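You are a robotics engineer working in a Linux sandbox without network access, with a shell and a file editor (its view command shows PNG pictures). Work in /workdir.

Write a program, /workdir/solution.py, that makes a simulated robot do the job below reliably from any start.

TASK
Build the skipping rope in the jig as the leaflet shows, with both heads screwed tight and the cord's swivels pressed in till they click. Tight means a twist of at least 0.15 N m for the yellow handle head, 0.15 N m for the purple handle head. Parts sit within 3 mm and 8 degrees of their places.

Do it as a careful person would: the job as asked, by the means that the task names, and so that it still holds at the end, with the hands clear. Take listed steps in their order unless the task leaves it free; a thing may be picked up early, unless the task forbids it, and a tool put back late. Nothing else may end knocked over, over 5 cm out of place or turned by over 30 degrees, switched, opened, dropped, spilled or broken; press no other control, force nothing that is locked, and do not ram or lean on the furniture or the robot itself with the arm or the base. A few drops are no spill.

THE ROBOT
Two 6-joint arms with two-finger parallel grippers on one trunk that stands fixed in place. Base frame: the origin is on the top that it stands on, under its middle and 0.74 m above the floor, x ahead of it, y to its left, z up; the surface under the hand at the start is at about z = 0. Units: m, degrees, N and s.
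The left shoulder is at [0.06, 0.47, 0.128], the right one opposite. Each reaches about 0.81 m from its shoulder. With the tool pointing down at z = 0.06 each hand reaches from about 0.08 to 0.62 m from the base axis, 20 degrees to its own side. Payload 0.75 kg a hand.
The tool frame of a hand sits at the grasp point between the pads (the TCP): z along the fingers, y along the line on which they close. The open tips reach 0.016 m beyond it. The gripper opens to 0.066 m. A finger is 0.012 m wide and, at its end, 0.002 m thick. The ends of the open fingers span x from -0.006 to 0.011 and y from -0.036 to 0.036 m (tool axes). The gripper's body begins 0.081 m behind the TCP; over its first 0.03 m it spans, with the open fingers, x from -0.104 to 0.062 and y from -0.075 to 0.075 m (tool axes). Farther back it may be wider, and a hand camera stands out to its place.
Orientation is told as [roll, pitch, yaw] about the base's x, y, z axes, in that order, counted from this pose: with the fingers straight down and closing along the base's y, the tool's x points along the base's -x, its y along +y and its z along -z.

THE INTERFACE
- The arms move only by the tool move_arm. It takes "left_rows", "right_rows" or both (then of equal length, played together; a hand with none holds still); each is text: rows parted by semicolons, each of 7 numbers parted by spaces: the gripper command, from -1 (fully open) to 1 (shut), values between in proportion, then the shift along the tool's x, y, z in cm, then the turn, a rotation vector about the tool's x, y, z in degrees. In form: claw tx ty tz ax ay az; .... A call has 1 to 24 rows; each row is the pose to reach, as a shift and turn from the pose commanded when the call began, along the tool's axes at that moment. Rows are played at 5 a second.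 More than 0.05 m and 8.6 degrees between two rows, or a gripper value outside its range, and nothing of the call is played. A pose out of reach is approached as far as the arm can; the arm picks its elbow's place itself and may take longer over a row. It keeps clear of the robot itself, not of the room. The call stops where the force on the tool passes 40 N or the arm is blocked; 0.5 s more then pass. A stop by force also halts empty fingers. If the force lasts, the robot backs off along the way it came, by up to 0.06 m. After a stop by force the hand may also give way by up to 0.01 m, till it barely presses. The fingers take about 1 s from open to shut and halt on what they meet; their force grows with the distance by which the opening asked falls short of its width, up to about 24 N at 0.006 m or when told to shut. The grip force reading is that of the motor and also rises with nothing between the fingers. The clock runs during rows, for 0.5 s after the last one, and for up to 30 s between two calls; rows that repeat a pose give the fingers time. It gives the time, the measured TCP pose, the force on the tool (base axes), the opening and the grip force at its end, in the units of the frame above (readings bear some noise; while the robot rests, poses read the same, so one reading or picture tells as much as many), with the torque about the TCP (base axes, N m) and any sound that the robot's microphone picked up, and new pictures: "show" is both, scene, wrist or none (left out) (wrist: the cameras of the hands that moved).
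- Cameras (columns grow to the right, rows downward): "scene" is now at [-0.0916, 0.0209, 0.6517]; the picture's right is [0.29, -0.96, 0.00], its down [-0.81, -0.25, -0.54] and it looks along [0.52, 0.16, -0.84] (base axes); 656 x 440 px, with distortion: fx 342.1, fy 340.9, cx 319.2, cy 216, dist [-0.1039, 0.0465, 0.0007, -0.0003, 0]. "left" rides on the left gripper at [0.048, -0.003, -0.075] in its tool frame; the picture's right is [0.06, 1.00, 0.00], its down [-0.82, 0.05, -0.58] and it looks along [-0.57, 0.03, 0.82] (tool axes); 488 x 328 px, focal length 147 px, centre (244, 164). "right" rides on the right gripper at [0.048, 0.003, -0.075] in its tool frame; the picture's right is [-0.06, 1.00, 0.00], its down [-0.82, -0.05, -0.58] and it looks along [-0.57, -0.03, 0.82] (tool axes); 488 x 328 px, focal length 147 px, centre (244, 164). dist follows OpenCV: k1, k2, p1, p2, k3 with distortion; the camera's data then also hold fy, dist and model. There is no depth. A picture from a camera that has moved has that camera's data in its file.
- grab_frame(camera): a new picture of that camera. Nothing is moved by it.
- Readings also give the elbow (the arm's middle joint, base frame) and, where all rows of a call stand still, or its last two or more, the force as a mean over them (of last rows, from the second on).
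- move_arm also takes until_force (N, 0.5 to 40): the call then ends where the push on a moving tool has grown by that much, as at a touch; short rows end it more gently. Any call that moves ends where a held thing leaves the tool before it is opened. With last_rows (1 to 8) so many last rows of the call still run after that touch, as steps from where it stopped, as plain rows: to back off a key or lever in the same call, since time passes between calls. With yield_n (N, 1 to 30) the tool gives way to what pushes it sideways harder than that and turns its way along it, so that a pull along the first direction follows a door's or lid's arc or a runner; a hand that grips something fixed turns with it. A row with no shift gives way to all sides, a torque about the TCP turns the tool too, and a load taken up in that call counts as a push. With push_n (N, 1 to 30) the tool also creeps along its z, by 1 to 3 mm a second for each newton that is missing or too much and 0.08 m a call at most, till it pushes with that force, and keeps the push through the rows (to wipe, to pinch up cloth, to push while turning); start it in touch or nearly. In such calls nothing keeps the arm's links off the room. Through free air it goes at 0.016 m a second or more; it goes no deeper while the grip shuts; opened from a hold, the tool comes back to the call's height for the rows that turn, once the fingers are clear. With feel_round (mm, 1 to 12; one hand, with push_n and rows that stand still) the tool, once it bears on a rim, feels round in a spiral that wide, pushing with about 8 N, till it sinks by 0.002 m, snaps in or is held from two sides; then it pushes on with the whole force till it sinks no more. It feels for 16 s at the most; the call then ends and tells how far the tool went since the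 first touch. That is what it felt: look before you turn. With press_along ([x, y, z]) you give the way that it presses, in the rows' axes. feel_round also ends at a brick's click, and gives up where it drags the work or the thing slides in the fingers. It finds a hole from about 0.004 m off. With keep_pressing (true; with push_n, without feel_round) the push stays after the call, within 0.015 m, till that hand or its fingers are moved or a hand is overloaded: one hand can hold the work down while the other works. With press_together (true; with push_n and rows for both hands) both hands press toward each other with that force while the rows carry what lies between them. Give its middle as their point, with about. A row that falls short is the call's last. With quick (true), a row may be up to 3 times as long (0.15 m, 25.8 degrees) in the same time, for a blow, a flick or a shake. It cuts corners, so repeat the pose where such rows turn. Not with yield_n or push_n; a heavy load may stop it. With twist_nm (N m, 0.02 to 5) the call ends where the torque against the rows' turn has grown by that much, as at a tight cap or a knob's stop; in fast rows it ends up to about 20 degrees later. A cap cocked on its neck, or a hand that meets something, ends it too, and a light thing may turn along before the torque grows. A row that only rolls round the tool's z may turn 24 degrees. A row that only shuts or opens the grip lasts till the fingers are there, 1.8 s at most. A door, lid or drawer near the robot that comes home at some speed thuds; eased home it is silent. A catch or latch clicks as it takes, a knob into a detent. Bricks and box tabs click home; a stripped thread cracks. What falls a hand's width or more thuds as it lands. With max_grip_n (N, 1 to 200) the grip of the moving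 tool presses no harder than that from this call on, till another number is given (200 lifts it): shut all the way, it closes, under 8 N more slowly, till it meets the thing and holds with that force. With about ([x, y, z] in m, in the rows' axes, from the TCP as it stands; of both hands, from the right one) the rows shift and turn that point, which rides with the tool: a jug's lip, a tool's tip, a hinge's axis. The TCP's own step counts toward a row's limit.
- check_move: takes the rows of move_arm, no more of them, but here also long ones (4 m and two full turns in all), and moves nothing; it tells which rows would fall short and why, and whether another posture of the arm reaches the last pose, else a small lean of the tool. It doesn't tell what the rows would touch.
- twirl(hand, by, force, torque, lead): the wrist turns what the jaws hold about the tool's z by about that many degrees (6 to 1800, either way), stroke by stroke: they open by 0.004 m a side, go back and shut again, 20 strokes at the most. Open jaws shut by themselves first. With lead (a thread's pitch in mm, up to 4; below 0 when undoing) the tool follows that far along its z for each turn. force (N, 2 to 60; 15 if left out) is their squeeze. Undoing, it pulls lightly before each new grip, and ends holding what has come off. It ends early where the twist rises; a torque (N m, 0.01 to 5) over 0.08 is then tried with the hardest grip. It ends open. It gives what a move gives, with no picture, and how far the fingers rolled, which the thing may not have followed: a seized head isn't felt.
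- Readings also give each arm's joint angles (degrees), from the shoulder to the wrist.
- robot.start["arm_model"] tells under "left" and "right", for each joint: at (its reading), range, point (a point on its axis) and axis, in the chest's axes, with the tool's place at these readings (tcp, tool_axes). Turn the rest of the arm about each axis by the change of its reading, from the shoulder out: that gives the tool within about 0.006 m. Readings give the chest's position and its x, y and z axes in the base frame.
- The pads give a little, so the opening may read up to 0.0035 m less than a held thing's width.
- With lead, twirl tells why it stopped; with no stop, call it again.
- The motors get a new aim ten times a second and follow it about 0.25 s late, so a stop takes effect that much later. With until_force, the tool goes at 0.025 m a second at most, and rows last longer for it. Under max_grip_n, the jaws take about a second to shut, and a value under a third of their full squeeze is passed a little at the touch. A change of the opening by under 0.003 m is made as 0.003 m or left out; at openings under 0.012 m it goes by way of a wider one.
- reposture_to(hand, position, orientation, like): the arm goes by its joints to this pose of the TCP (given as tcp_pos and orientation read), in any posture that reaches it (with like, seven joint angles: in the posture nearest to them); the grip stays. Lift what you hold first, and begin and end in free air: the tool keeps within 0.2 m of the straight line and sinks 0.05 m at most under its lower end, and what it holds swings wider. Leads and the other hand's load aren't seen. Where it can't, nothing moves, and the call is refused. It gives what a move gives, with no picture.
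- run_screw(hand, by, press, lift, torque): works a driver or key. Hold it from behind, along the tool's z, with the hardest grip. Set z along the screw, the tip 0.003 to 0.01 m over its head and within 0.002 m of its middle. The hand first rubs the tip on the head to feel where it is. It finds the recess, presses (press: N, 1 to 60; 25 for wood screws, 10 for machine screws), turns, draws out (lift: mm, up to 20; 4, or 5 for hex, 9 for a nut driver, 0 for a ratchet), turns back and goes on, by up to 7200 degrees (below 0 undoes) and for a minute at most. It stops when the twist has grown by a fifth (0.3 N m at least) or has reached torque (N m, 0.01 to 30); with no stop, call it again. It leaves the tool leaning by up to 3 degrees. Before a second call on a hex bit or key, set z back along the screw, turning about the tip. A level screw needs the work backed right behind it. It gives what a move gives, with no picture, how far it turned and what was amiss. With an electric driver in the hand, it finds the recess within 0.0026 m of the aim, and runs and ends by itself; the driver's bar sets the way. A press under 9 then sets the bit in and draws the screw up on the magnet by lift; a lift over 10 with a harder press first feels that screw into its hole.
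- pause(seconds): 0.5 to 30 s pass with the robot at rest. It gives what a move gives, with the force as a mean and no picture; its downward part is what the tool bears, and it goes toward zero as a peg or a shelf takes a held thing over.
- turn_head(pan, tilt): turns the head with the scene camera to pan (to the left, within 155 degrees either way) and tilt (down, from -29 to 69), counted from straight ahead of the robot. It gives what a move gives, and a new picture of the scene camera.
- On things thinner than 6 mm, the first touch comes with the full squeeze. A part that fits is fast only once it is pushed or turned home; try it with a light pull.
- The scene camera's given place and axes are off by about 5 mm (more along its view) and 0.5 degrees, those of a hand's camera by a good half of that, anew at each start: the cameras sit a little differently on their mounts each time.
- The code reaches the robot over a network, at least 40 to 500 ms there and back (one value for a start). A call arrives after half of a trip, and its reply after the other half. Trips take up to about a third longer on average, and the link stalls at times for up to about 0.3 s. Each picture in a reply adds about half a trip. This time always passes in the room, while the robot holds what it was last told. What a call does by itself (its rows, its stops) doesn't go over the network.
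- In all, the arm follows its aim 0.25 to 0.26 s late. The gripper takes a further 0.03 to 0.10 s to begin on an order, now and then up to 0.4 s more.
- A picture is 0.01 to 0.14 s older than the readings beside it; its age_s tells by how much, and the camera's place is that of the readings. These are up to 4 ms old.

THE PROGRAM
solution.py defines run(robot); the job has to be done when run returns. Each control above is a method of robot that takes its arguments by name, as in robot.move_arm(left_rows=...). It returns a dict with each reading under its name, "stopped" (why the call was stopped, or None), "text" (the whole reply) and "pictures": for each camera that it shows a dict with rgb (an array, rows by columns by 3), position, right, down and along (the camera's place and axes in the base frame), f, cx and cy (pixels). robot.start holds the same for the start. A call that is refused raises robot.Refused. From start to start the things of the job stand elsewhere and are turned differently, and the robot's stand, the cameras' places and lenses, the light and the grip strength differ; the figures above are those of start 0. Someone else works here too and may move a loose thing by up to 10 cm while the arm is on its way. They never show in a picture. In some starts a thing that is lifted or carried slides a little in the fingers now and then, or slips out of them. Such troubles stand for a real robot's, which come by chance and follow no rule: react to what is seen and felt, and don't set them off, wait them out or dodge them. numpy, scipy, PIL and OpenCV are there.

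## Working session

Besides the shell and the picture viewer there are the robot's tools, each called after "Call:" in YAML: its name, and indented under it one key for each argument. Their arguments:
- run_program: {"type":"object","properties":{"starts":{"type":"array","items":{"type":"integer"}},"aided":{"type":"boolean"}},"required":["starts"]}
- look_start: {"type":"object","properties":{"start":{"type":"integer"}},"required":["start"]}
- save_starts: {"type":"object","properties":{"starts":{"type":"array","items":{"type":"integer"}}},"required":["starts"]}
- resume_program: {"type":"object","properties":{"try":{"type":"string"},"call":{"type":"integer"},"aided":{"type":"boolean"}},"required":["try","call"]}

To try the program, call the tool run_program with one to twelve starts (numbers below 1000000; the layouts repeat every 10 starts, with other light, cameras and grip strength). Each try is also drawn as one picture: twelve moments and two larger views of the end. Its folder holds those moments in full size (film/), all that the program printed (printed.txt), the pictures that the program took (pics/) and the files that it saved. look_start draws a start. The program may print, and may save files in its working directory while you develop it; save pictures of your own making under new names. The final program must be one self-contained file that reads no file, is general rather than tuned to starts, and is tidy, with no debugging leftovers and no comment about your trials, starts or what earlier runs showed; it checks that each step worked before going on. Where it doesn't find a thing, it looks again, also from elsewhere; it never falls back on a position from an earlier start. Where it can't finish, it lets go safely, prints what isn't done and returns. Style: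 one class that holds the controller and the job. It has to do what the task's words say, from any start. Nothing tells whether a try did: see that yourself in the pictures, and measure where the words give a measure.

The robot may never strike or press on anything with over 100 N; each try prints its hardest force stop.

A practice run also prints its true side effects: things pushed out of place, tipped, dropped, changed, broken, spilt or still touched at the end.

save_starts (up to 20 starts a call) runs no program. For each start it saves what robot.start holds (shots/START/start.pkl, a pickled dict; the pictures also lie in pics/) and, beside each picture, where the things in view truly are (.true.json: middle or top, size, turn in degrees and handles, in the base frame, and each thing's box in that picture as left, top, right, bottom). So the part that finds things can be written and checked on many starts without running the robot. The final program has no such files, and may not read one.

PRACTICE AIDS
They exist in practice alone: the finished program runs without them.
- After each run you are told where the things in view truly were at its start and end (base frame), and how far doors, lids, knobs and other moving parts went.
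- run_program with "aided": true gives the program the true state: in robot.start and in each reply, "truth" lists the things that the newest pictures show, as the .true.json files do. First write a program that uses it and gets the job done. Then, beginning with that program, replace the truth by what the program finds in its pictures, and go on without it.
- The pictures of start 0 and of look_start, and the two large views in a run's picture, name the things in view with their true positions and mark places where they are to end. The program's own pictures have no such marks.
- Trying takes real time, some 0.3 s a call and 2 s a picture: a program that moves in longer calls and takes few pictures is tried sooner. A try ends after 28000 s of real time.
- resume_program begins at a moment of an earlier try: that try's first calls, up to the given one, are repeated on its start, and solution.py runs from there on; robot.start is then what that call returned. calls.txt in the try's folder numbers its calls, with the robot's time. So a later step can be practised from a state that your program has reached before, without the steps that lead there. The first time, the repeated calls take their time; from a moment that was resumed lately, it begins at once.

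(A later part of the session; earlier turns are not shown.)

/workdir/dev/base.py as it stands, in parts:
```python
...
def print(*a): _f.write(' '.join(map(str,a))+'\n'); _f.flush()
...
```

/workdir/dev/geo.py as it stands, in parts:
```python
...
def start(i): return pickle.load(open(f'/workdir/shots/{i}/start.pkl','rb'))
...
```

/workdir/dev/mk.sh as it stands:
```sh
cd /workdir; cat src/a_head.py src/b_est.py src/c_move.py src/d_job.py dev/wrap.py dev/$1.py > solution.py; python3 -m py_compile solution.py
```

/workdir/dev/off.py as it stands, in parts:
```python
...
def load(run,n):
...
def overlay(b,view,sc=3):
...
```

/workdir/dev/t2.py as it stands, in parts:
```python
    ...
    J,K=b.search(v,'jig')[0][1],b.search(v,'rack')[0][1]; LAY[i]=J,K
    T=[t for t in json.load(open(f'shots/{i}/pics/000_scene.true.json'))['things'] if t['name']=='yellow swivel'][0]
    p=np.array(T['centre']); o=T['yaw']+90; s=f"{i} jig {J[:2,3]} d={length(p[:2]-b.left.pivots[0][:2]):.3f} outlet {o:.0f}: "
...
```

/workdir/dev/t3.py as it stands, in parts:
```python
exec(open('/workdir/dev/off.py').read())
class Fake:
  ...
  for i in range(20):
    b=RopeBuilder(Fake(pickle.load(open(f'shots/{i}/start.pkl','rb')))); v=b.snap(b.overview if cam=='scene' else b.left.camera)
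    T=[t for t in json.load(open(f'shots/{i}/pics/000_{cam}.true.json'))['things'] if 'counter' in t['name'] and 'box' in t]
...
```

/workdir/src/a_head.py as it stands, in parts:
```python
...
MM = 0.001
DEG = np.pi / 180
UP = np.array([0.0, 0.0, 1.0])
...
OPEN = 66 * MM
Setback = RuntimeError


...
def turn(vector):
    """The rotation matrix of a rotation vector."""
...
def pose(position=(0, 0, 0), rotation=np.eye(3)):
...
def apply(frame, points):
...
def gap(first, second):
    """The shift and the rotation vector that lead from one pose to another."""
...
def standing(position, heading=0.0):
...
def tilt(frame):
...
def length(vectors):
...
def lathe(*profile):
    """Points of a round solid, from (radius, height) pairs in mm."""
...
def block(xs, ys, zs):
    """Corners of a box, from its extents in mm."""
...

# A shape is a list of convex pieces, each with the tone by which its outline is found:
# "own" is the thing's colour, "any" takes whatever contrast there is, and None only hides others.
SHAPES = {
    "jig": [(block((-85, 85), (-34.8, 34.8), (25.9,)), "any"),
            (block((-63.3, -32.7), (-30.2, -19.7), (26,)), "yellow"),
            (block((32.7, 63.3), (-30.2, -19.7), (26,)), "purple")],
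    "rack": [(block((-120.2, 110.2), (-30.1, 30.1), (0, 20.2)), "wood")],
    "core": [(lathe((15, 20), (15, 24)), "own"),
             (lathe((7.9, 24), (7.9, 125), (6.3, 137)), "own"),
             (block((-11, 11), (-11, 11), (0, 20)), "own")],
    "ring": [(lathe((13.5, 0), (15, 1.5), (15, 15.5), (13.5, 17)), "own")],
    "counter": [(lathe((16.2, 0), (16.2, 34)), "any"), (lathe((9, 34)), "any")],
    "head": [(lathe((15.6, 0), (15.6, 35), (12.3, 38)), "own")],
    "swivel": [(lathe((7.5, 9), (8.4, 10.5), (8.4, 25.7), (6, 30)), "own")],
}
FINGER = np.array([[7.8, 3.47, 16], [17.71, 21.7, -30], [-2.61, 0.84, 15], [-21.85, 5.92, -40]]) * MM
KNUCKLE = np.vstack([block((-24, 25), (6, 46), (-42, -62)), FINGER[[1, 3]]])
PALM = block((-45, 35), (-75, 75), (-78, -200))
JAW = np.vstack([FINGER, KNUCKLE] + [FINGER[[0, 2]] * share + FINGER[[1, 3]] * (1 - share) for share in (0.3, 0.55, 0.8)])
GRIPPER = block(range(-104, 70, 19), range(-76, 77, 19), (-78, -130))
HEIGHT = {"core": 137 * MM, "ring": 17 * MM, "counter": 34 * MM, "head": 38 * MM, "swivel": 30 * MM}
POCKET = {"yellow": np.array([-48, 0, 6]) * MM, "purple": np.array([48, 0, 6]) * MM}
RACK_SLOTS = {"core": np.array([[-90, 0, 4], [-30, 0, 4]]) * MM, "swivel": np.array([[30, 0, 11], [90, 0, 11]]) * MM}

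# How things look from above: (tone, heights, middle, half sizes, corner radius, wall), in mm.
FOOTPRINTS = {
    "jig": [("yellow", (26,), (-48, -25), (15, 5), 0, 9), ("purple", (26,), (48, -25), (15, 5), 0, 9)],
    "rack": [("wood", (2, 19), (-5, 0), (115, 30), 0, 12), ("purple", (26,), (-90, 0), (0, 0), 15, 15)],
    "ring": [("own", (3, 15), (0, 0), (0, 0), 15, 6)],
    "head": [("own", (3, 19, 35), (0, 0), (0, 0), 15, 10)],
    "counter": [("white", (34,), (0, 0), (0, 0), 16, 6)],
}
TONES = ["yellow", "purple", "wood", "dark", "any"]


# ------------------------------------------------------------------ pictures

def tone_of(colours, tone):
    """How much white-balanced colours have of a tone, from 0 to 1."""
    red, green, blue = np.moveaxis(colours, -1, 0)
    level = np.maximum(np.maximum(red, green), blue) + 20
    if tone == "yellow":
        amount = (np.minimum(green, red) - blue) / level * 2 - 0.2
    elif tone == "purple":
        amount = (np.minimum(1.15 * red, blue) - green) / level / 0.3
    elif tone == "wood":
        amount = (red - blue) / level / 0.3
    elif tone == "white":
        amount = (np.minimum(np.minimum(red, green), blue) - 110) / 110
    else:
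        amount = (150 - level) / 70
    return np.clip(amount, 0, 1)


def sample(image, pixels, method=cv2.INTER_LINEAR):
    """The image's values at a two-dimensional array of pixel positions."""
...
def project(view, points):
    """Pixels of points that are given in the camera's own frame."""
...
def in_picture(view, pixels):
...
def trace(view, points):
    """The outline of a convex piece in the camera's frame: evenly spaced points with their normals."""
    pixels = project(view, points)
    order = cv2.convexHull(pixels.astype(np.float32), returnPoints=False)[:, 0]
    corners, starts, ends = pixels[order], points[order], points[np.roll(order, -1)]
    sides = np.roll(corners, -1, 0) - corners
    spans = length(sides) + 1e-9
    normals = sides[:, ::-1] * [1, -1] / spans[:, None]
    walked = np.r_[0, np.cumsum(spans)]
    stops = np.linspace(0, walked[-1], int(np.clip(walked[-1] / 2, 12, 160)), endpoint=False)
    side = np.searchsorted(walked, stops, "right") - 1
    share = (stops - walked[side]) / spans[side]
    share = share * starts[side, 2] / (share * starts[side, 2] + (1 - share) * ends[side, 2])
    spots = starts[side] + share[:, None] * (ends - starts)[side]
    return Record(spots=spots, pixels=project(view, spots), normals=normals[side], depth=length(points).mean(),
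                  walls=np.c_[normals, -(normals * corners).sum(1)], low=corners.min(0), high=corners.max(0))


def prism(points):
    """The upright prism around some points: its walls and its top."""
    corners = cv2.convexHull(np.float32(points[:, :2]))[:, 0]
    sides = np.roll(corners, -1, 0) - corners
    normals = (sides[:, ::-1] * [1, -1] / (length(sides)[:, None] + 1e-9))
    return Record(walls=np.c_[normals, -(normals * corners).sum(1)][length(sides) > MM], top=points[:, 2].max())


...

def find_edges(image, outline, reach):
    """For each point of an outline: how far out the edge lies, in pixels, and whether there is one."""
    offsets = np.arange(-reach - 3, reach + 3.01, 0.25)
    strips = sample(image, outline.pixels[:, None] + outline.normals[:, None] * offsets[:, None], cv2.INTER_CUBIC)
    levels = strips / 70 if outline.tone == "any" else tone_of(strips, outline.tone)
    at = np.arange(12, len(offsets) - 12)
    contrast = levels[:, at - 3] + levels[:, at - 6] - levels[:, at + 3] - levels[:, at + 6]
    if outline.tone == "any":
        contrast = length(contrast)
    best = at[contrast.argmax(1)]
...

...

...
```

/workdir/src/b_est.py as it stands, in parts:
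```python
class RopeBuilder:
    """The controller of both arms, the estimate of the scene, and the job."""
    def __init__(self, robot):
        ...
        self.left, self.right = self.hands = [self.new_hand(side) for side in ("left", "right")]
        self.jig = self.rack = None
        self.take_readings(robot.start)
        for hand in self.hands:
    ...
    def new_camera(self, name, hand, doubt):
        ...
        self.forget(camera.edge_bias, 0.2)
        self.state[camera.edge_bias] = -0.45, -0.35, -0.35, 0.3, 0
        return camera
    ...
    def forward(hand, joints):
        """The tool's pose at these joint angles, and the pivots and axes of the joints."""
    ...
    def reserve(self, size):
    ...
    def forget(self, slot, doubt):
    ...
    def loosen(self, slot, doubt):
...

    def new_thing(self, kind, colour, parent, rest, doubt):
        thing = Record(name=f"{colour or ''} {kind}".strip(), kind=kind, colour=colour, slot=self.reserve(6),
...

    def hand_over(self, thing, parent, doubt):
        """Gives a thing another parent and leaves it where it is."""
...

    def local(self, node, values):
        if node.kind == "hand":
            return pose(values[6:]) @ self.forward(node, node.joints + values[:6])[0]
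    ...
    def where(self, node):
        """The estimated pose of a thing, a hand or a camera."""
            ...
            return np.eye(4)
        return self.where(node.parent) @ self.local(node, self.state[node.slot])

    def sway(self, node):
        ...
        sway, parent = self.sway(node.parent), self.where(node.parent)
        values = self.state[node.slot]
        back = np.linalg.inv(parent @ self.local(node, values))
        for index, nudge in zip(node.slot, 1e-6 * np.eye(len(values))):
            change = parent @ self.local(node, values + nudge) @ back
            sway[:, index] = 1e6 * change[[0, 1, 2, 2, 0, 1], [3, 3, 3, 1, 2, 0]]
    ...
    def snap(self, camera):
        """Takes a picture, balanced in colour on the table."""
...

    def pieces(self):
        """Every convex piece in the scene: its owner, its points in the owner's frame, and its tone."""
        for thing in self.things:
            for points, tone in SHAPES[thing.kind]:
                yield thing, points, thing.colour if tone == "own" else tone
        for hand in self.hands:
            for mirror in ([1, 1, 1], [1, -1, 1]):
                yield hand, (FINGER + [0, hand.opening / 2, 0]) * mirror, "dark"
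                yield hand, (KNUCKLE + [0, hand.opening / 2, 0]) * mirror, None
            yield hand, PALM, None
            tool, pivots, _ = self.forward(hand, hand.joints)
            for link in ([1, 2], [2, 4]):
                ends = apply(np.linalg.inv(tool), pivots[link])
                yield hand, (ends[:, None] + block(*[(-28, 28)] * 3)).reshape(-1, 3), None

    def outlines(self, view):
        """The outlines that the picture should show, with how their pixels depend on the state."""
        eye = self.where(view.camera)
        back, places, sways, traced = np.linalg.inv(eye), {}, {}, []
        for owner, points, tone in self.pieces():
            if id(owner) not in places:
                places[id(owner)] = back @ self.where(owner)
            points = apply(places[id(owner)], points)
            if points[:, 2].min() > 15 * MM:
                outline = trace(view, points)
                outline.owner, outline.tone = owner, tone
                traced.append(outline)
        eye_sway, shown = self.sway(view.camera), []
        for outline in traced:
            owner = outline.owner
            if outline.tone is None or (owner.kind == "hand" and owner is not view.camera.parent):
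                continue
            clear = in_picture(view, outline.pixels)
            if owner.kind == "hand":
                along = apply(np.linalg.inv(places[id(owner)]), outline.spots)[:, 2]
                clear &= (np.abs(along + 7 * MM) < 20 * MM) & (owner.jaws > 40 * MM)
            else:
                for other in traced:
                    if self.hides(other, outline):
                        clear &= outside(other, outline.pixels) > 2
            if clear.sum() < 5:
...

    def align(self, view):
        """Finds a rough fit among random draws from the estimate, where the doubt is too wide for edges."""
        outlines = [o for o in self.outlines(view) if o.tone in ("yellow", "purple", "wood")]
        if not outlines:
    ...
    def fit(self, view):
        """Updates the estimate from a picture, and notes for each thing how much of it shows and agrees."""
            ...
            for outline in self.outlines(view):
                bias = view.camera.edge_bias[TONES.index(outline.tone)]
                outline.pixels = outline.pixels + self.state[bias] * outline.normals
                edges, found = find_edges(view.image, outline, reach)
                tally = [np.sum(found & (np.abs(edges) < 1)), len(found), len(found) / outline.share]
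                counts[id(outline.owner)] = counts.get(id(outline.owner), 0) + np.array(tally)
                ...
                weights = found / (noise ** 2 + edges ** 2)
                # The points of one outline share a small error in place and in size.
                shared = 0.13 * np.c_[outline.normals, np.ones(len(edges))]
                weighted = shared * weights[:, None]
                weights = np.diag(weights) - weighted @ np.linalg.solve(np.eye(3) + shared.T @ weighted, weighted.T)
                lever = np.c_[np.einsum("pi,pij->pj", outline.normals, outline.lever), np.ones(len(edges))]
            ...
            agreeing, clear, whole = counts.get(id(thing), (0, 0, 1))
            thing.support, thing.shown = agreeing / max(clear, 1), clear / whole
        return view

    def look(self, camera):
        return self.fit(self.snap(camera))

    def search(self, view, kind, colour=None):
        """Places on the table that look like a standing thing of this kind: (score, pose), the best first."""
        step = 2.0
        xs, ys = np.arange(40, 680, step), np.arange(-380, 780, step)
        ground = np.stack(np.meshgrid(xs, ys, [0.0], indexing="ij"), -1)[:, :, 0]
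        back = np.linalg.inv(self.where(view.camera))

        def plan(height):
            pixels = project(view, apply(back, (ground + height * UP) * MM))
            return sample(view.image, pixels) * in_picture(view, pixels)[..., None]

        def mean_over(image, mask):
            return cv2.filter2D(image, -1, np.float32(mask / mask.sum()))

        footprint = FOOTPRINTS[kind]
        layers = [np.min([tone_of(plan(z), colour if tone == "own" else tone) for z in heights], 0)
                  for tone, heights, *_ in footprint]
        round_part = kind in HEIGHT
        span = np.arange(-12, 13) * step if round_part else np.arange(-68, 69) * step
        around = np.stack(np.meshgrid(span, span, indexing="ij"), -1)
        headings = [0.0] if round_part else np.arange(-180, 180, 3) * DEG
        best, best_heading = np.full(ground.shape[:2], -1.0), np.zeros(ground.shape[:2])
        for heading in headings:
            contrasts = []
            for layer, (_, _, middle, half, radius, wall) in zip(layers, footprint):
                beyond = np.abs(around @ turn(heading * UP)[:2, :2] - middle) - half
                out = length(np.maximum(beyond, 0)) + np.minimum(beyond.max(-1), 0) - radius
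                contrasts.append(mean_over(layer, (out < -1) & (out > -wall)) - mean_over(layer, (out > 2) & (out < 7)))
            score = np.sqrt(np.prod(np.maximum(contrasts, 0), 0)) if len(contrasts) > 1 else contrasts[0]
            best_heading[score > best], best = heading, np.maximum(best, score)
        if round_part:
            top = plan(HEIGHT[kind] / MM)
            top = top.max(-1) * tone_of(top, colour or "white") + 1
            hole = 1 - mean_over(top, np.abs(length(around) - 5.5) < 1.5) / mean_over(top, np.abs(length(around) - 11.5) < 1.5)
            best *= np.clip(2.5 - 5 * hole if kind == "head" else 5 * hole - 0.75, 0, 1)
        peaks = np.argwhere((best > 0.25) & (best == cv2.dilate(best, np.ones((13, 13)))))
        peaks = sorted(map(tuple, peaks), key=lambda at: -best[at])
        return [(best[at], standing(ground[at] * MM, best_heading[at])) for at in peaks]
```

View /workdir/v/a.png

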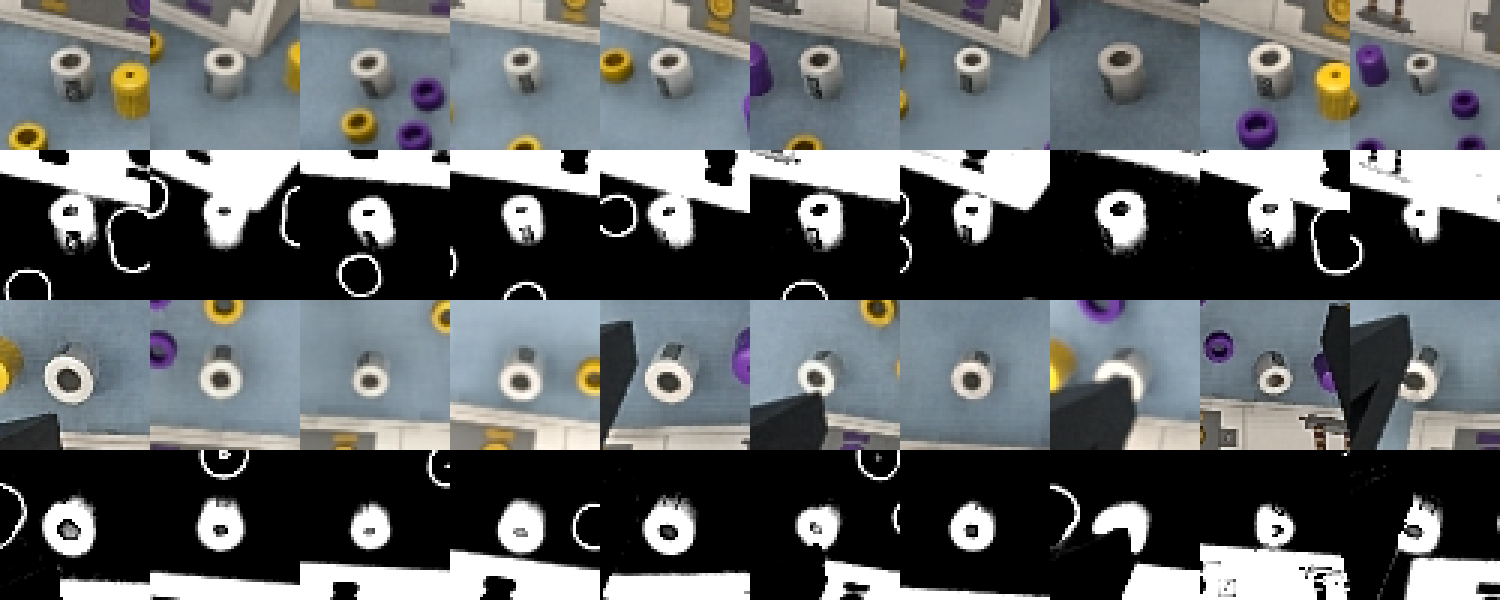

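```bash
cd /workdir && python3 - <<'E'
p='src/a_head.py'; s=open(p).read()
a=s.index('# A shape is a list'); b=s.index('# ------------------------------------------------------------------ pictures')
s=s[:a]+'''# A shape is a list of convex pieces, each with the tone by which its outline is found:
# "own" is the thing's colour, "any" takes whatever contrast there is, and "bore" is one end of a through hole.
SHAPES = {
    "jig": [(block((-85, 85), (-34.9, 34.9), (25.9,)), "any"),
            (block((-63.2, -32.8), (-30.2, -19.8), (26,)), "yellow"),
            (block((32.8, 63.2), (-30.2, -19.8), (26,)), "purple")],
    "rack": [(block((-120.2, 110.2), (-30.1, 30.1), (0, 20.2)), "wood")],
    "core": [(lathe((15, 20), (15, 24)), "own"),
             (lathe((7.7, 24), (7.7, 124.8)), "own"),
             (lathe((6.6, 124.8), (6.6, 136.2), (5.6, 137)), "own"),
             (block((-11, 11), (-11, 11), (0, 20)), "own")],
    "ring": [(lathe((13.6, 0), (15, 1.5), (15, 15.5), (13.7, 17)), "own"),
             (lathe((8.7, 0.7)), "bore"), (lathe((8.7, 16.3)), "bore")],
    "counter": [(lathe((16.4, 0), (16.9, 1), (16.9, 33), (16.4, 34)), "own"), (lathe((8.7, 33.1)), "any")],
    "head": [(lathe((15.7, 0), (15.5, 34.9), (11.8, 38)), "own"), (lathe((3.3, 36.7)), "any")],
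    "swivel": [(lathe((7.5, 9), (8.45, 10.5), (8.45, 25.3), (5.3, 30)), "own"),
               (lathe((2.5, 0), (2.5, 9)), None)],
}
HEIGHT = {"jig": 26 * MM, "rack": 20 * MM, "core": 137 * MM, "ring": 17 * MM, "counter": 34 * MM,
          "head": 38 * MM, "swivel": 30 * MM}
POCKET = {"yellow": np.array([-48, 0, 7.8]) * MM, "purple": np.array([48, 0, 7.8]) * MM}
RACK_SLOTS = {("core", "purple"): (-90, 0, 4), ("core", "yellow"): (-30, 0, 4),
              ("swivel", "yellow"): (30, 0, 11), ("swivel", "purple"): (90, 0, 11)}
FLANGE, THREAD_START, HEAD_SEAT = 24 * MM, 134.5 * MM, 126.3 * MM      # heights on a core
SWIVEL_SEAT = 29 * MM                                                   # height of the pin's tip in a head

# The leaflet's steps 3 to 8: (handle, part, colour of the part).
STACKING = [("yellow", "ring", "purple"), ("purple", "ring", "yellow"),
            ("yellow", "ring", "yellow"), ("purple", "ring", "purple"),
            ("yellow", "ring", "purple"), ("purple", "ring", "yellow"),
            ("yellow", "ring", "yellow"), ("purple", "ring", "purple"),
            ("yellow", "counter", "white"), ("purple", "ring", "yellow"),
            ("purple", "ring", "purple")]

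# How parts are taken: at which height, how far the grasp point stays short of it, jaw width, force and leans.
GRIPS = {
    "core": Record(height=95 * MM, short=0, width=44 * MM, force=200, leans=(32, 40)),
    "ring": Record(height=18.5 * MM, short=0, width=44 * MM, force=5, leans=(0,)),
    "counter": Record(height=21 * MM, short=0, width=48 * MM, force=200, leans=(0,)),
    "head": Record(height=21 * MM, short=0, width=45 * MM, force=200, leans=(0,)),
    "swivel": Record(height=20 * MM, short=8 * MM, width=30 * MM, force=200, leans=(20, 30, 40, 48)),
}

# The fixtures from above: (tone, heights, middle, half sizes, corner radius, wall), in mm.
FOOTPRINTS = {
    "jig": [("yellow", (26,), (-48, -25), (15, 5), 0, 9), ("purple", (26,), (48, -25), (15, 5), 0, 9)],
    "rack": [("wood", (2, 19), (-5, 0), (115, 30), 0, 12), ("purple", (26,), (-90, 0), (0, 0), 15, 15)],
}
TABLE = np.stack(np.meshgrid(np.arange(-40, 720, 2), np.arange(-500, 820, 2), [0], indexing="ij"), -1)[:, :, 0] * MM
TONES = {"yellow": -0.45, "purple": -0.3, "wood": -0.35, "dark": 0.3, "white": -0.15, "any": -0.1}  # with edge offsets

FINGER = np.array([[7.8, 3.47, 16], [17.71, 21.7, -30], [-2.61, 0.84, 15], [-21.85, 5.92, -40]]) * MM
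KNUCKLE = np.vstack([block((-24, 25), (6, 46), (-42, -62)), FINGER[[1, 3]]])
PALM = block((-45, 35), (-75, 75), (-78, -200))
JAW = np.vstack([KNUCKLE] + [block((-6 - 0.3 * back, 2, 9 + 0.2 * back), (0, 3 + 0.42 * back), (16 - back,))
                             for back in range(0, 60, 7)])
GRIPPER = block(range(-104, 70, 19), range(-76, 77, 19), (-78, -130))


'''+s[b:]
s=s.replace('''        amount = (np.minimum(np.minimum(red, green), blue) - 110) / 110
''','''        grey = 3 - 10 * (level - 20 - colours.min(-1)) / level
        amount = np.minimum(np.minimum(10 * (red - blue) / level + 1.25, grey), (level - 75) / 30)
''')
s=s.replace("walls=np.c_[normals, -(normals * corners).sum(1)], low=corners.min(0), high=corners.max(0))","walls=np.c_[normals, -(normals * corners).sum(1)], corners=corners,\n                  low=corners.min(0), high=corners.max(0))")
a=s.index('def prism('); b=s.index('def find_edges')
s=s[:a]+'''def prism(points, top=None, taper=0.0):
    """The upright prism around some points: its walls and its top."""
    corners = cv2.convexHull(np.float32(points[:, :2]))[:, 0]
    sides = np.roll(corners, -1, 0) - corners
    corners, sides = corners[length(sides) > MM / 2], sides[length(sides) > MM / 2]
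    normals = sides[:, ::-1] * [1, -1] / length(sides)[:, None]
    walls = np.c_[normals, np.full(len(sides), taper), -(normals * corners).sum(1)]
    return Record(walls=walls, top=top or points[:, 2].max())


def outside(shape, points):
    """How far points lie beyond the walls of an outline or a prism."""
    return (points @ shape.walls[:, :-1].T + shape.walls[:, -1]).max(-1)


def paint(mask, pixels, value):
    """Fills the convex hull of some pixel positions."""
    cv2.fillConvexPoly(mask, cv2.convexHull(np.int32(np.clip(pixels, -4000, 4000) * 16)), value, shift=4)


def disc(radius):
    return cv2.getStructuringElement(cv2.MORPH_ELLIPSE, (2 * radius + 1, 2 * radius + 1))


def sum_over(image, mask):
    return cv2.filter2D(np.float32(image), -1, np.float32(mask), borderType=cv2.BORDER_CONSTANT)


def mean_over(image, mask):
    return sum_over(image, mask / mask.sum())


'''+s[b:]
s=s.replace('''    levels = strips / 70 if outline.tone == "any" else''','''    plain = outline.tone in ("any", "white")
    levels = strips / 70 if plain else''').replace('''    if outline.tone == "any":
        contrast''','''    if plain:
        contrast''').replace("Setback = RuntimeError\n","")
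open(p,'w').write(s)

p='src/b_est.py'; s=open(p).read()
s=s.replace("self.state[camera.edge_bias] = -0.45, -0.35, -0.35, 0.3, 0","self.state[camera.edge_bias] = list(TONES.values())")
s=s.replace("        self.jig = self.rack = None\n","""        self.jig, self.rack = self.new_thing("jig"), self.new_thing("rack")
        self.cores, self.heads, self.swivels = ({colour: self.new_thing(kind, colour) for colour in POCKET}
                                                for kind in ("core", "head", "swivel"))
        for _, kind, colour in STACKING:
            self.new_thing(kind, colour)
""")
a=s.index('    def new_thing('); b=s.index('    def hand_over(')
s=s[:a]+'''    def new_thing(self, kind, colour=""):
        thing = Record(name=f"{colour} {kind}".strip(), kind=kind, colour=colour, slot=self.reserve(6),
                       found=False, parent=None, support=0.0, shown=0.0)
        self.things.append(thing)
        return thing

    def attach(self, thing, parent, rest, doubt):
        """Puts a thing at a pose in its parent's frame; doubt is in mm and degrees along that frame's axes."""
        thing.found, thing.parent, thing.rest = True, parent, rest
        self.forget(thing.slot, np.multiply(doubt, [MM] * 3 + [DEG] * 3))

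'''+s[b:]
s=s.replace('''    def local(self, node, values):
''','''    def local(self, node, change=0):
        """A node's pose in its parent's frame."""
        values = self.state[node.slot] + change
''').replace("self.local(node, self.state[node.slot])","self.local(node)").replace('''        values = self.state[node.slot]
        back = np.linalg.inv(parent @ self.local(node, values))
        for index, nudge in zip(node.slot, 1e-6 * np.eye(len(values))):
            change = parent @ self.local(node, values + nudge) @ back''','''        back = np.linalg.inv(parent @ self.local(node))
        for index, nudge in zip(node.slot, 1e-6 * np.eye(len(node.slot))):
            change = parent @ self.local(node, nudge) @ back''')
a=s.index('    def pieces('); b=s.index('    def align(')
s=s[:a]+'''    def pieces(self):
        """Every convex piece in the scene: its owner, its points in the owner's frame, and its tone."""
        for thing in self.things:
            for points, tone in SHAPES[thing.kind] * thing.found:
                if thing.kind == "ring" and thing.parent and thing.parent.kind == "hand":
                    across = self.local(thing)[1, :3]
                    points = points + np.outer(points @ across, across) * (thing.parent.opening / (29 * MM) - 1)
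                yield thing, points, thing.colour if tone == "own" else tone
        for hand in self.hands:
            for mirror in ([1, 1, 1], [1, -1, 1]):
                yield hand, (FINGER + [0, hand.opening / 2, 0]) * mirror, "dark"
                yield hand, (KNUCKLE + [0, hand.opening / 2, 0]) * mirror, None
            yield hand, PALM, None
            tool, pivots, _ = self.forward(hand, hand.joints)
            for link in ([1, 2], [2, 4]):
                ends = apply(np.linalg.inv(tool), pivots[link])
                yield hand, (ends[:, None] + block(*[(-28, 28)] * 3)).reshape(-1, 3), None

    def traces(self, view):
        """The whole outline of every piece in front of the camera."""
        back, places, traced = np.linalg.inv(self.where(view.camera)), {}, []
        for owner, points, tone in self.pieces():
            if id(owner) not in places:
                places[id(owner)] = back @ self.where(owner)
            points = apply(places[id(owner)], points)
            if points[:, 2].min() > 15 * MM:
                outline = trace(view, points)
                outline.owner, outline.tone, outline.place = owner, tone, places[id(owner)]
                traced.append(outline)
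        return traced

    @staticmethod
    def hides(other, outline):
        """Whether one piece may cover another's edge, or blend with it."""
        first, second = other.owner, outline.owner
        if other is outline or np.any(other.low > outline.high + 2) or np.any(other.high < outline.low - 2):
            return False
        if other.tone == outline.tone and outline.tone in POCKET:
            return not (first.kind == second.kind == "ring" and first.parent and first.parent is second.parent)
        if first is second or first.kind in FOOTPRINTS:
            return False
        if second.parent is first and second.kind in ("ring", "counter"):
            return other.depth < outline.depth + 30 * MM and np.ptp(other.spots, axis=0).max() > 40 * MM
        return second.kind in FOOTPRINTS or other.depth < outline.depth or other.tone == second.colour

    def visible(self, view, outline, traced):
        """Which points of an outline the picture should show as a clean edge."""
        owner, holder = outline.owner, outline.owner.parent
        clear = in_picture(view, outline.pixels)
        if outline.tone is None or not clear.any():
            return clear & False
        heights = apply(np.linalg.inv(outline.place), outline.spots)[:, 2]
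        if owner.kind == "hand":
            return clear & (np.abs(heights + 7 * MM) < 20 * MM) & (owner is view.camera.parent and owner.jaws > 40 * MM)
        if holder and holder.kind in FOOTPRINTS:
            clear &= heights + owner.rest[2, 3] > HEIGHT[holder.kind] - MM
        for other in traced:
            if other.tone == "bore":
                if outline.tone == "bore" and other.owner is owner and other is not outline:
                    clear &= (outside(other, outline.pixels) < -4) & (not holder or holder.kind == "hand")
            elif self.hides(other, outline):
                clear &= outside(other, outline.pixels) > 2
        return clear

    def outlines(self, view):
        """The edges that the picture should show, with how their pixels depend on the state."""
        eye, eye_sway, traced = self.where(view.camera), self.sway(view.camera), self.traces(view)
        sways, shown = {}, []
        for outline in traced:
            owner, clear = outline.owner, self.visible(view, outline, traced)
            if clear.sum() < 5:
                continue
            if id(owner) not in sways:
                sways[id(owner)] = self.sway(owner) - eye_sway
            spots, pixels, normals = outline.spots[clear], outline.pixels[clear], outline.normals[clear]
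            slope = np.stack([(project(view, spots + 1e-6 * axis) - pixels) * 1e6 for axis in eye[:3, :3]], -1)
            lever = np.concatenate([slope, np.cross(apply(eye, spots)[:, None], slope)], -1)
            tone, normals = (owner.colour, -normals) if outline.tone == "bore" else (outline.tone, normals)
            shown.append(Record(owner=owner, tone=tone, pixels=pixels, normals=normals, lever=lever,
                                sway=sways[id(owner)], whole=len(clear) * (outline.tone != "bore"),
                                scale=view.focal[0] / outline.depth))
        return shown

'''+s[b:]
s=s.replace('''if o.tone in ("yellow", "purple", "wood")]''','''if o.tone not in ("any", "dark")]''')
s=s.replace("TONES.index(outline.tone)","list(TONES).index(outline.tone)").replace("len(found) / outline.share]","outline.whole]")
s=s.replace('''                # The points of one outline share a small error in place and in size.
                shared = 0.13 * np.c_[outline.normals, np.ones(len(edges))]
''','''                # The points of one outline share small errors, from the picture and from the shape's model.
                upright = outline.normals[:, 1:] ** [0, 1, 2]
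                shared = np.c_[0.13 * outline.normals, np.full(len(edges), 0.13), 0.15 * MM * outline.scale * upright]
''').replace("np.eye(3) + shared.T","np.eye(6) + shared.T").replace("clear / whole","clear / max(whole, 1)")
a=s.index('    def look(')
s=s[:a]+'''    def look(self, camera):
        """Takes a picture and fits it; loose parts that are not where they were are sought in it."""
        view = self.snap(camera)
        for hand in self.hands:
            self.loosen(hand.slot[:6], 0.006 * DEG)
        before = self.state.copy(), self.covariance.copy()
        self.fit(view)
        for thing in self.things:
            if self.is_loose(thing) and thing.found and thing.shown > 0.6 and thing.support < 0.35:
                distance = length(gap(self.where(camera), self.where(thing))[:3])
                thing.found = view.focal[0] * 30 * MM / distance < 16
        finds = self.recognise(view)
        if finds:
            self.state, self.covariance = before
            for thing, place in finds:
                spin = 8 * (thing.kind == "core" or abs(place[2, 2]) < 0.5)
                self.attach(thing, None, place, [6, 6, 0, 0, 0, spin])
            self.fit(view)
        return view

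    @staticmethod
    def is_loose(thing):
        return thing.parent is None and thing.kind in GRIPS

    # ------------------------------------------------------------------ search

    def from_above(self, view, image, height):
        """A picture as it would look from straight above if all that it shows were at one height."""
        points = apply(np.linalg.inv(self.where(view.camera)), TABLE + height * UP)
        pixels = project(view, points)
        return sample(np.float32(image), pixels) * (in_picture(view, pixels) & (points[..., 2] > MM))

    def find_fixture(self, view, fixture):
        """Looks for the jig or the rack by its footprint."""
        footprint = FOOTPRINTS[fixture.kind]
        layers = [np.min([self.from_above(view, tone_of(view.image, tone), z * MM) for z in heights], 0)
                  for tone, heights, *_ in footprint]
        around = np.stack(np.meshgrid(*[np.arange(-136, 137, 2)] * 2, indexing="ij"), -1)
        best = 0.4
        for heading in np.arange(-180, 180, 3) * DEG:
            scores = 1
            for layer, (_, _, middle, half, radius, wall) in zip(layers, footprint):
                beyond = np.abs(around @ turn(heading * UP)[:2, :2] - middle) - half
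                out = length(np.maximum(beyond, 0)) + np.minimum(beyond.max(-1), 0) - radius
                inner, outer = (out < -1) & (out > -wall), (out > 2) & (out < 7)
                scores = scores * np.sqrt(np.maximum(sum_over(layer, inner / inner.sum() - outer / outer.sum()), 0))
            if scores.max() > best:
                best, spot = scores.max(), TABLE.reshape(-1, 3)[scores.argmax()]
                self.attach(fixture, None, standing(spot, heading), [10, 10, 0, 0, 0, 3])

    def boards(self, view, free):
        """The leaflets: large white things, which lean back from where they meet the table."""
        white, yellow, purple = (self.from_above(view, tone_of(view.image, tone) * free, 0) > 0.5
                                 for tone in ("white", "yellow", "purple"))
        large = cv2.morphologyEx(np.uint8(mean_over(white | yellow | purple, disc(4)) > 0.5), cv2.MORPH_OPEN, np.ones((33, 33)))
        count, labels = cv2.connectedComponents(large)
        return [prism(TABLE[labels == label], top=0.3, taper=0.25)
                for label in range(1, count) if white[labels == label].mean() > 0.5]

    @staticmethod
    def attitudes(kind):
        """The ways in which a part can rest on a level surface, with its middle over the origin."""
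        half = HEIGHT[kind] / 2
        ways = [standing((0, 0, 0), heading * DEG) for heading in range(0, 90, 15 if kind == "core" else 90)]
        radius = 12 * MM if kind == "core" else SHAPES[kind][0][0][:, 0].max()
        lying = pose(radius * UP, turn([0, (94 if kind == "core" else 90) * DEG, 0])) @ pose(-half * UP)
        headings = range(0, 180 if kind in ("ring", "counter") else 360, 6 if kind == "core" else 15)
        return ways + [standing((0, 0, 0), heading * DEG) @ lying for heading in headings]

    def match(self, view, level, free, spot, kind):
        """How well a patch of colour agrees with the silhouette of a kind of part, and the part's pose."""
        eye = self.where(view.camera)
        ray, size = spot - eye[:3, 3], 130 if kind == "core" else 48
        facing = pose(eye[:3, 3], Rotation.align_vectors([ray], [UP])[0].as_matrix())
        rays = np.stack(np.meshgrid(*[np.arange(-size, size + 1) * MM] * 2, [length(ray)]), -1)[:, :, 0]
        pixels = project(view, apply(np.linalg.inv(eye) @ facing, rays))
        seen = sample(free, pixels) * in_picture(view, pixels)
        patch, best = sample(level, pixels) * seen, (0, None)
        for way in self.attitudes(kind):
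            place = np.linalg.inv(facing) @ pose(spot * [1, 1, 0]) @ way
            mask, bore = np.zeros(seen.shape, np.uint8), int(kind == "ring")
            for points, tone in SHAPES[kind]:
                points, piece = apply(place, points), 0 * mask
                paint(piece, points[:, :2] / points[:, 2:] * length(ray) / MM + size, 1)
                mask, bore = mask | piece * (tone == "own"), bore * piece if tone == "bore" else bore
            rim, mask = cv2.dilate(mask, disc(6)), mask * (1 - bore)
            scores = sum_over(patch, mask) / (sum_over(0.5 + 0.5 * seen, mask) + sum_over(patch, rim - mask) + 1)
            scores *= (length(rays[..., :2]) < 0.45 * size * MM) * (1 if way[2, 2] > 0.5 else 0.94)
            if scores.max() > best[0]:
                middle = apply(place, HEIGHT[kind] / 2 * UP)
                sight = facing[:3, :3] @ (middle / middle[2] * length(ray) + rays.reshape(-1, 3)[scores.argmax()] * [1, 1, 0])
                drop = apply(way, HEIGHT[kind] / 2 * UP)[2] - eye[2, 3]
                best = scores.max(), pose((eye[:3, 3] + sight * drop / sight[2]) * [1, 1, 0]) @ way
        return best

    def unexplained(self, view, tones=None):
        """A mask of the picture without the known things; of the fixtures only pieces in these tones count."""
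        taken = np.zeros(view.image.shape[:2], np.uint8)
        for outline in self.traces(view):
            if tones is None or outline.owner.kind not in FOOTPRINTS or outline.tone in tones:
                paint(taken, outline.corners, 1)
        return np.float32(1 - cv2.dilate(taken, disc(2)))

    def recognise(self, view):
        """Seeks the missing parts among the patches of colour that no known thing explains: [(part, pose)]."""
        missing = [thing for thing in self.things if thing.kind in GRIPS and not thing.found]
        if not missing:
            return []
        boards, eye, candidates = self.boards(view, self.unexplained(view)), self.where(view.camera), []
        for colour in sorted({thing.colour for thing in missing}):
            level = cv2.medianBlur(tone_of(view.image, colour), 3)
            free = self.unexplained(view, None if colour == "white" else (colour, "wood"))
            density = mean_over(mean_over(self.from_above(view, level * free, 15 * MM), disc(7)), disc(2))
            peaks = (density > 0.35) & (density == cv2.dilate(density, disc(12)))
            peaks &= length(TABLE - eye[:3, 3]) < view.focal[0] * 30 * MM / 9
            for spot in TABLE[peaks & (density < 0.9999)] + 15 * MM * UP:
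                if all(outside(board, spot) > 0 for board in boards + self.furniture):
                    for kind in sorted({thing.kind for thing in missing if thing.colour == colour}):
                        candidates.append((*self.match(view, level, free, spot, kind), kind, colour))
        finds, spots = [], []
        for score, place, kind, colour in sorted(candidates, key=lambda candidate: -candidate[0]):
            if score < 0.6:
                break
            spot = apply(place, HEIGHT[kind] / 2 * UP)
            takers = [thing for thing in missing if (thing.kind, thing.colour) == (kind, colour)]
            if takers and all(length(spot - other) > 24 * MM for other in spots):
                missing = [thing for thing in missing if thing is not takers[0]]
                finds.append((takers[0], place))
                spots.append(spot)
        self.candidates = candidates
        return finds

'''
open(p,'w').write(s)
E
sed -i 's/Setback/RuntimeError/' src/c_move.py
cat > dev/t1.py <<'E'
exec(open('/workdir/dev/off.py').read())
class Fake:
    def __init__(s,st): s.start=st
    def grab_frame(s,camera): return s.start
for i in map(int,sys.argv[1:]):
    st=pickle.load(open(f'shots/{i}/start.pkl','rb')); T=json.load(open(f'shots/{i}/pics/000_scene.true.json'))['things']
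    b=RopeBuilder(Fake(st)); v=b.snap(b.overview); t0=time.time()
    for f in (b.jig,b.rack): b.find_fixture(v,f)
    for t in b.things:
        if (t.kind,t.colour) in RACK_SLOTS: b.attach(t,b.rack,pose(np.array(RACK_SLOTS[t.kind,t.colour])*MM),[.5,.5,.2,.5,.5,0])
    b.furniture=b.boards(v,b.unexplained(v)); t1=time.time(); s=f'{i} boards {len(b.furniture)} room %.0f '%min([outside(f,np.array([t['centre'] for t in T])*[1,1,0]).min()*1e3 for f in b.furniture]+[999])
    for cam in (b.overview,b.left.camera):
        b.candidates=[]; b.look(cam); good=[];bad=[]
        for sc,p,k,c in b.candidates:
            if p is None: continue
            X=np.array([t['centre'][:2] for t in T if t['name'].endswith(k) and c.replace('white','') in t['name']]); (good if length(X-apply(p,HEIGHT[k]/2*UP)[:2]).min()<.025 else bad).append((round(float(sc),2),c[0]+k[0]))
        s+=f'| good {sorted(good)[:2]} bad {sorted(bad)[-1:]} '
        for t in b.things:
            if b.is_loose(t):
                if not t.found: s+='MISS '+t.name+' '; continue
                X=np.array([u['centre'][:2] for u in T if u['name'].endswith(t.kind) and t.colour.replace('white','') in u['name']]); W=b.where(t)
                if length(X-apply(W,HEIGHT[t.kind]/2*UP)[:2]).min()>.025: s+='WRONG '+t.name+' '
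                elif tilt(W)>1: s+='LYING '+t.name+' '
    print(s.replace("'",''),'%.1f %.1fs'%(t1-t0,time.time()-t1))
E
(python3 dev/t1.py $(seq 0 9) > /tmp/a &  python3 dev/t1.py $(seq 10 19) > /tmp/b; wait); cat /tmp/a /tmp/b
```

```text
0 boards 2 room 60 | good [(0.68, wc), (0.68, yr)] bad [(0.68, wc)] LYING purple ring LYING purple ring | good [] bad [] LYING purple ring LYING purple ring  6.7 4.0s
10 boards 2 room 56 | good [(0.65, yr), (0.65, yr)] bad [(0.68, pr)] LYING yellow ring LYING purple ring LYING yellow ring LYING purple ring LYING yellow ring LYING purple ring | good [] bad [] LYING yellow ring LYING purple ring LYING yellow ring LYING purple ring LYING yellow ring LYING purple ring  6.8 4.7sTraceback (most recent call last):
  File "/workdir/dev/t1.py", line 13, in <module>
    b.candidates=[]; b.look(cam); good=[];bad=[]
                     ~~~~~~^^^^^
  File "<string>", line 592, in look
  File "<string>", line 689, in recognise
  File "<string>", line 679, in unexplained
  File "<string>", line 461, in traces
  File "<string>", line 443, in pieces
TypeError: can't multiply sequence by non-int of type 'numpy.bool'
Traceback (most recent call last):
  File "/workdir/dev/t1.py", line 13, in <module>
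    b.candidates=[]; b.look(cam); good=[];bad=[]
                     ~~~~~~^^^^^
  File "<string>", line 592, in look
  File "<string>", line 689, in recognise
  File "<string>", line 679, in unexplained
  File "<string>", line 461, in traces
  File "<string>", line 443, in pieces
TypeError: can't multiply sequence by non-int of type 'numpy.bool'
```

```bash
cd /workdir && python3 - <<'E'
p='src/b_est.py'; s=open(p).read()
s=s.replace('''        for thing in self.things:
            for points, tone in SHAPES[thing.kind] * thing.found:''','''        for thing in self.known():
            for points, tone in SHAPES[thing.kind]:''')
s=s.replace('''    def attach(''','''    def known(self):
        return [thing for thing in self.things if thing.found]

    def attach(''')
s=s.replace('''        for way in self.attitudes(kind):
''','''        close = view.focal[0] * 30 * MM / length(ray) > 23
        for way in self.attitudes(kind)[:None if close or kind == "core" else 1]:
''')
open(p,'w').write(s)
E
(python3 dev/t1.py $(seq 0 9) > /tmp/a &  python3 dev/t1.py $(seq 10 19) > /tmp/b; wait); cat /tmp/a /tmp/b | sed 's/| good \[\] bad \[\]//'
```

```text
0 boards 2 room 60 | good [(0.68, wc), (0.68, yr)] bad [(0.68, pr)]   6.6 1.3s
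1 boards 2 room 44 | good [(0.49, pr), (0.64, yr)] bad [(0.67, pr)] MISS purple ring | good [(0.67, pr)] bad []  7.1 3.0s
2 boards 3 room 41 | good [(0.56, yh), (0.62, yr)] bad [(0.67, wc)] MISS yellow head MISS purple head WRONG yellow ring | good [(0.37, ph)] bad [] MISS yellow head MISS purple head WRONG yellow ring  7.2 2.2s
3 boards 2 room 41 | good [(0.64, yr), (0.64, yr)] bad [(0.7, wc)]   7.8 1.7s
4 boards 2 room 45 | good [(0.67, yr), (0.68, yr)] bad [(0.68, pr)]   7.6 2.6s
5 boards 2 room 39 | good [(0.67, yr), (0.67, yr)] bad [(0.68, pr)]   7.8 3.1s
6 boards 2 room 50 | good [(0.51, pr), (0.61, yr)] bad [(0.66, pr)] WRONG white counter MISS purple ring  WRONG white counter MISS purple ring  7.6 1.6s
7 boards 1 room 52 | good [(0.65, yr), (0.67, yr)] bad [(0.71, pr)]   7.7 2.0s
8 boards 3 room 39 | good [(0.69, yr), (0.69, yr)] bad [(0.68, pr)]   6.7 1.9s
9 boards 3 room 54 | good [(0.53, yr), (0.56, yr)] bad [(0.65, wc)] MISS purple head MISS yellow ring MISS yellow ring MISS yellow ring MISS yellow ring WRONG white counter MISS yellow ring MISS purple ring | good [(0.52, yr), (0.54, yr)] bad [(0.6, ph)] MISS purple head MISS yellow ring MISS yellow ring MISS yellow ring MISS yellow ring WRONG white counter MISS yellow ring  7.1 2.9s
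10 boards 2 room 56 | good [(0.63, yr), (0.65, yr)] bad [(0.68, pr)]   6.4 3.0s
11 boards 2 room 46 | good [(0.49, pr), (0.59, yr)] bad [(0.64, yr)] MISS purple head MISS yellow ring MISS purple ring | good [(0.57, ph), (0.58, yr)] bad [(0.54, pr)] MISS purple head MISS yellow ring  6.7 4.6s
12 boards 3 room 43 | good [(0.58, yr), (0.59, yr)] bad [(0.66, pr)] MISS yellow head WRONG yellow ring MISS yellow ring MISS yellow ring | good [(0.54, yr), (0.54, yr)] bad [(0.47, yh)] MISS yellow head WRONG yellow ring MISS yellow ring MISS yellow ring  7.6 3.4s
13 boards 2 room 45 | good [(0.62, yr), (0.63, yr)] bad [(0.68, pr)]   7.9 2.8s
14 boards 2 room 43 | good [(0.61, yr), (0.62, yr)] bad [(0.66, pr)] MISS yellow ring WRONG white counter MISS yellow ring | good [(0.61, yr), (0.67, yr)] bad [] WRONG white counter  7.6 2.7s
15 boards 1 room 33 | good [(0.65, yr), (0.66, yh)] bad [(0.69, wc)]   7.5 1.7s
16 boards 2 room 54 | good [(0.48, pr), (0.6, yr)] bad [(0.65, wc)] MISS purple head WRONG white counter MISS yellow ring MISS purple ring | good [(0.46, yr), (0.7, ph)] bad [(0.61, pr)] WRONG white counter MISS yellow ring MISS purple ring  7.6 5.9s
17 boards 1 room 36 | good [(0.58, yr), (0.63, yr)] bad [(0.69, pr)] MISS yellow ring | good [(0.52, yr)] bad [] MISS yellow ring  7.8 3.8s
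18 boards 2 room 32 | good [(0.64, yr), (0.65, yr)] bad [(0.68, pr)]   7.5 2.2s
19 boards 1 room 52 | good [(0.73, yr), (0.73, yr)] bad [(0.69, pr)]   7.3 1.3s
```

```bash
cd /workdir && cat > dev/t4.py <<'E'
exec(open('/workdir/dev/off.py').read())
class Fake:
    def __init__(s,st): s.start=st
    def grab_frame(s,camera): return s.start
ims=[]
for i in map(int,sys.argv[1:]):
    b=RopeBuilder(Fake(pickle.load(open(f'shots/{i}/start.pkl','rb')))); v=b.snap(b.overview)
    for f in (b.jig,b.rack): b.find_fixture(v,f)
    for t in b.things:
        if (t.kind,t.colour) in RACK_SLOTS: b.attach(t,b.rack,pose(np.array(RACK_SLOTS[t.kind,t.colour])*MM),[.5,.5,.2,.5,.5,0])
    b.furniture=b.boards(v,b.unexplained(v)); v=b.look(b.overview); im=overlay(b,v,2); back=np.linalg.inv(b.where(v.camera)); P=lambda x:np.int32(project(v,apply(back,x))*2)
    for f in b.furniture:
        for u in P(TABLE[np.abs(outside(f,TABLE))<.001]): cv2.circle(im,tuple(u.tolist()),1,(255,0,0))
    for sc,p,k,c in b.candidates:
        if k=='counter' and sc>.5: cv2.putText(im,'%.2f'%sc,tuple(P(p[:3,3]).tolist()),0,.5,(0,0,255),1)
    ims.append(im[120:620,200:1000])
cv2.imwrite('v/a.png',np.vstack([np.hstack(ims[i:i+2]) for i in range(0,len(ims),2)]))
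E
python3 dev/t4.py 9 12 14 16
```

```text
(no output)
```

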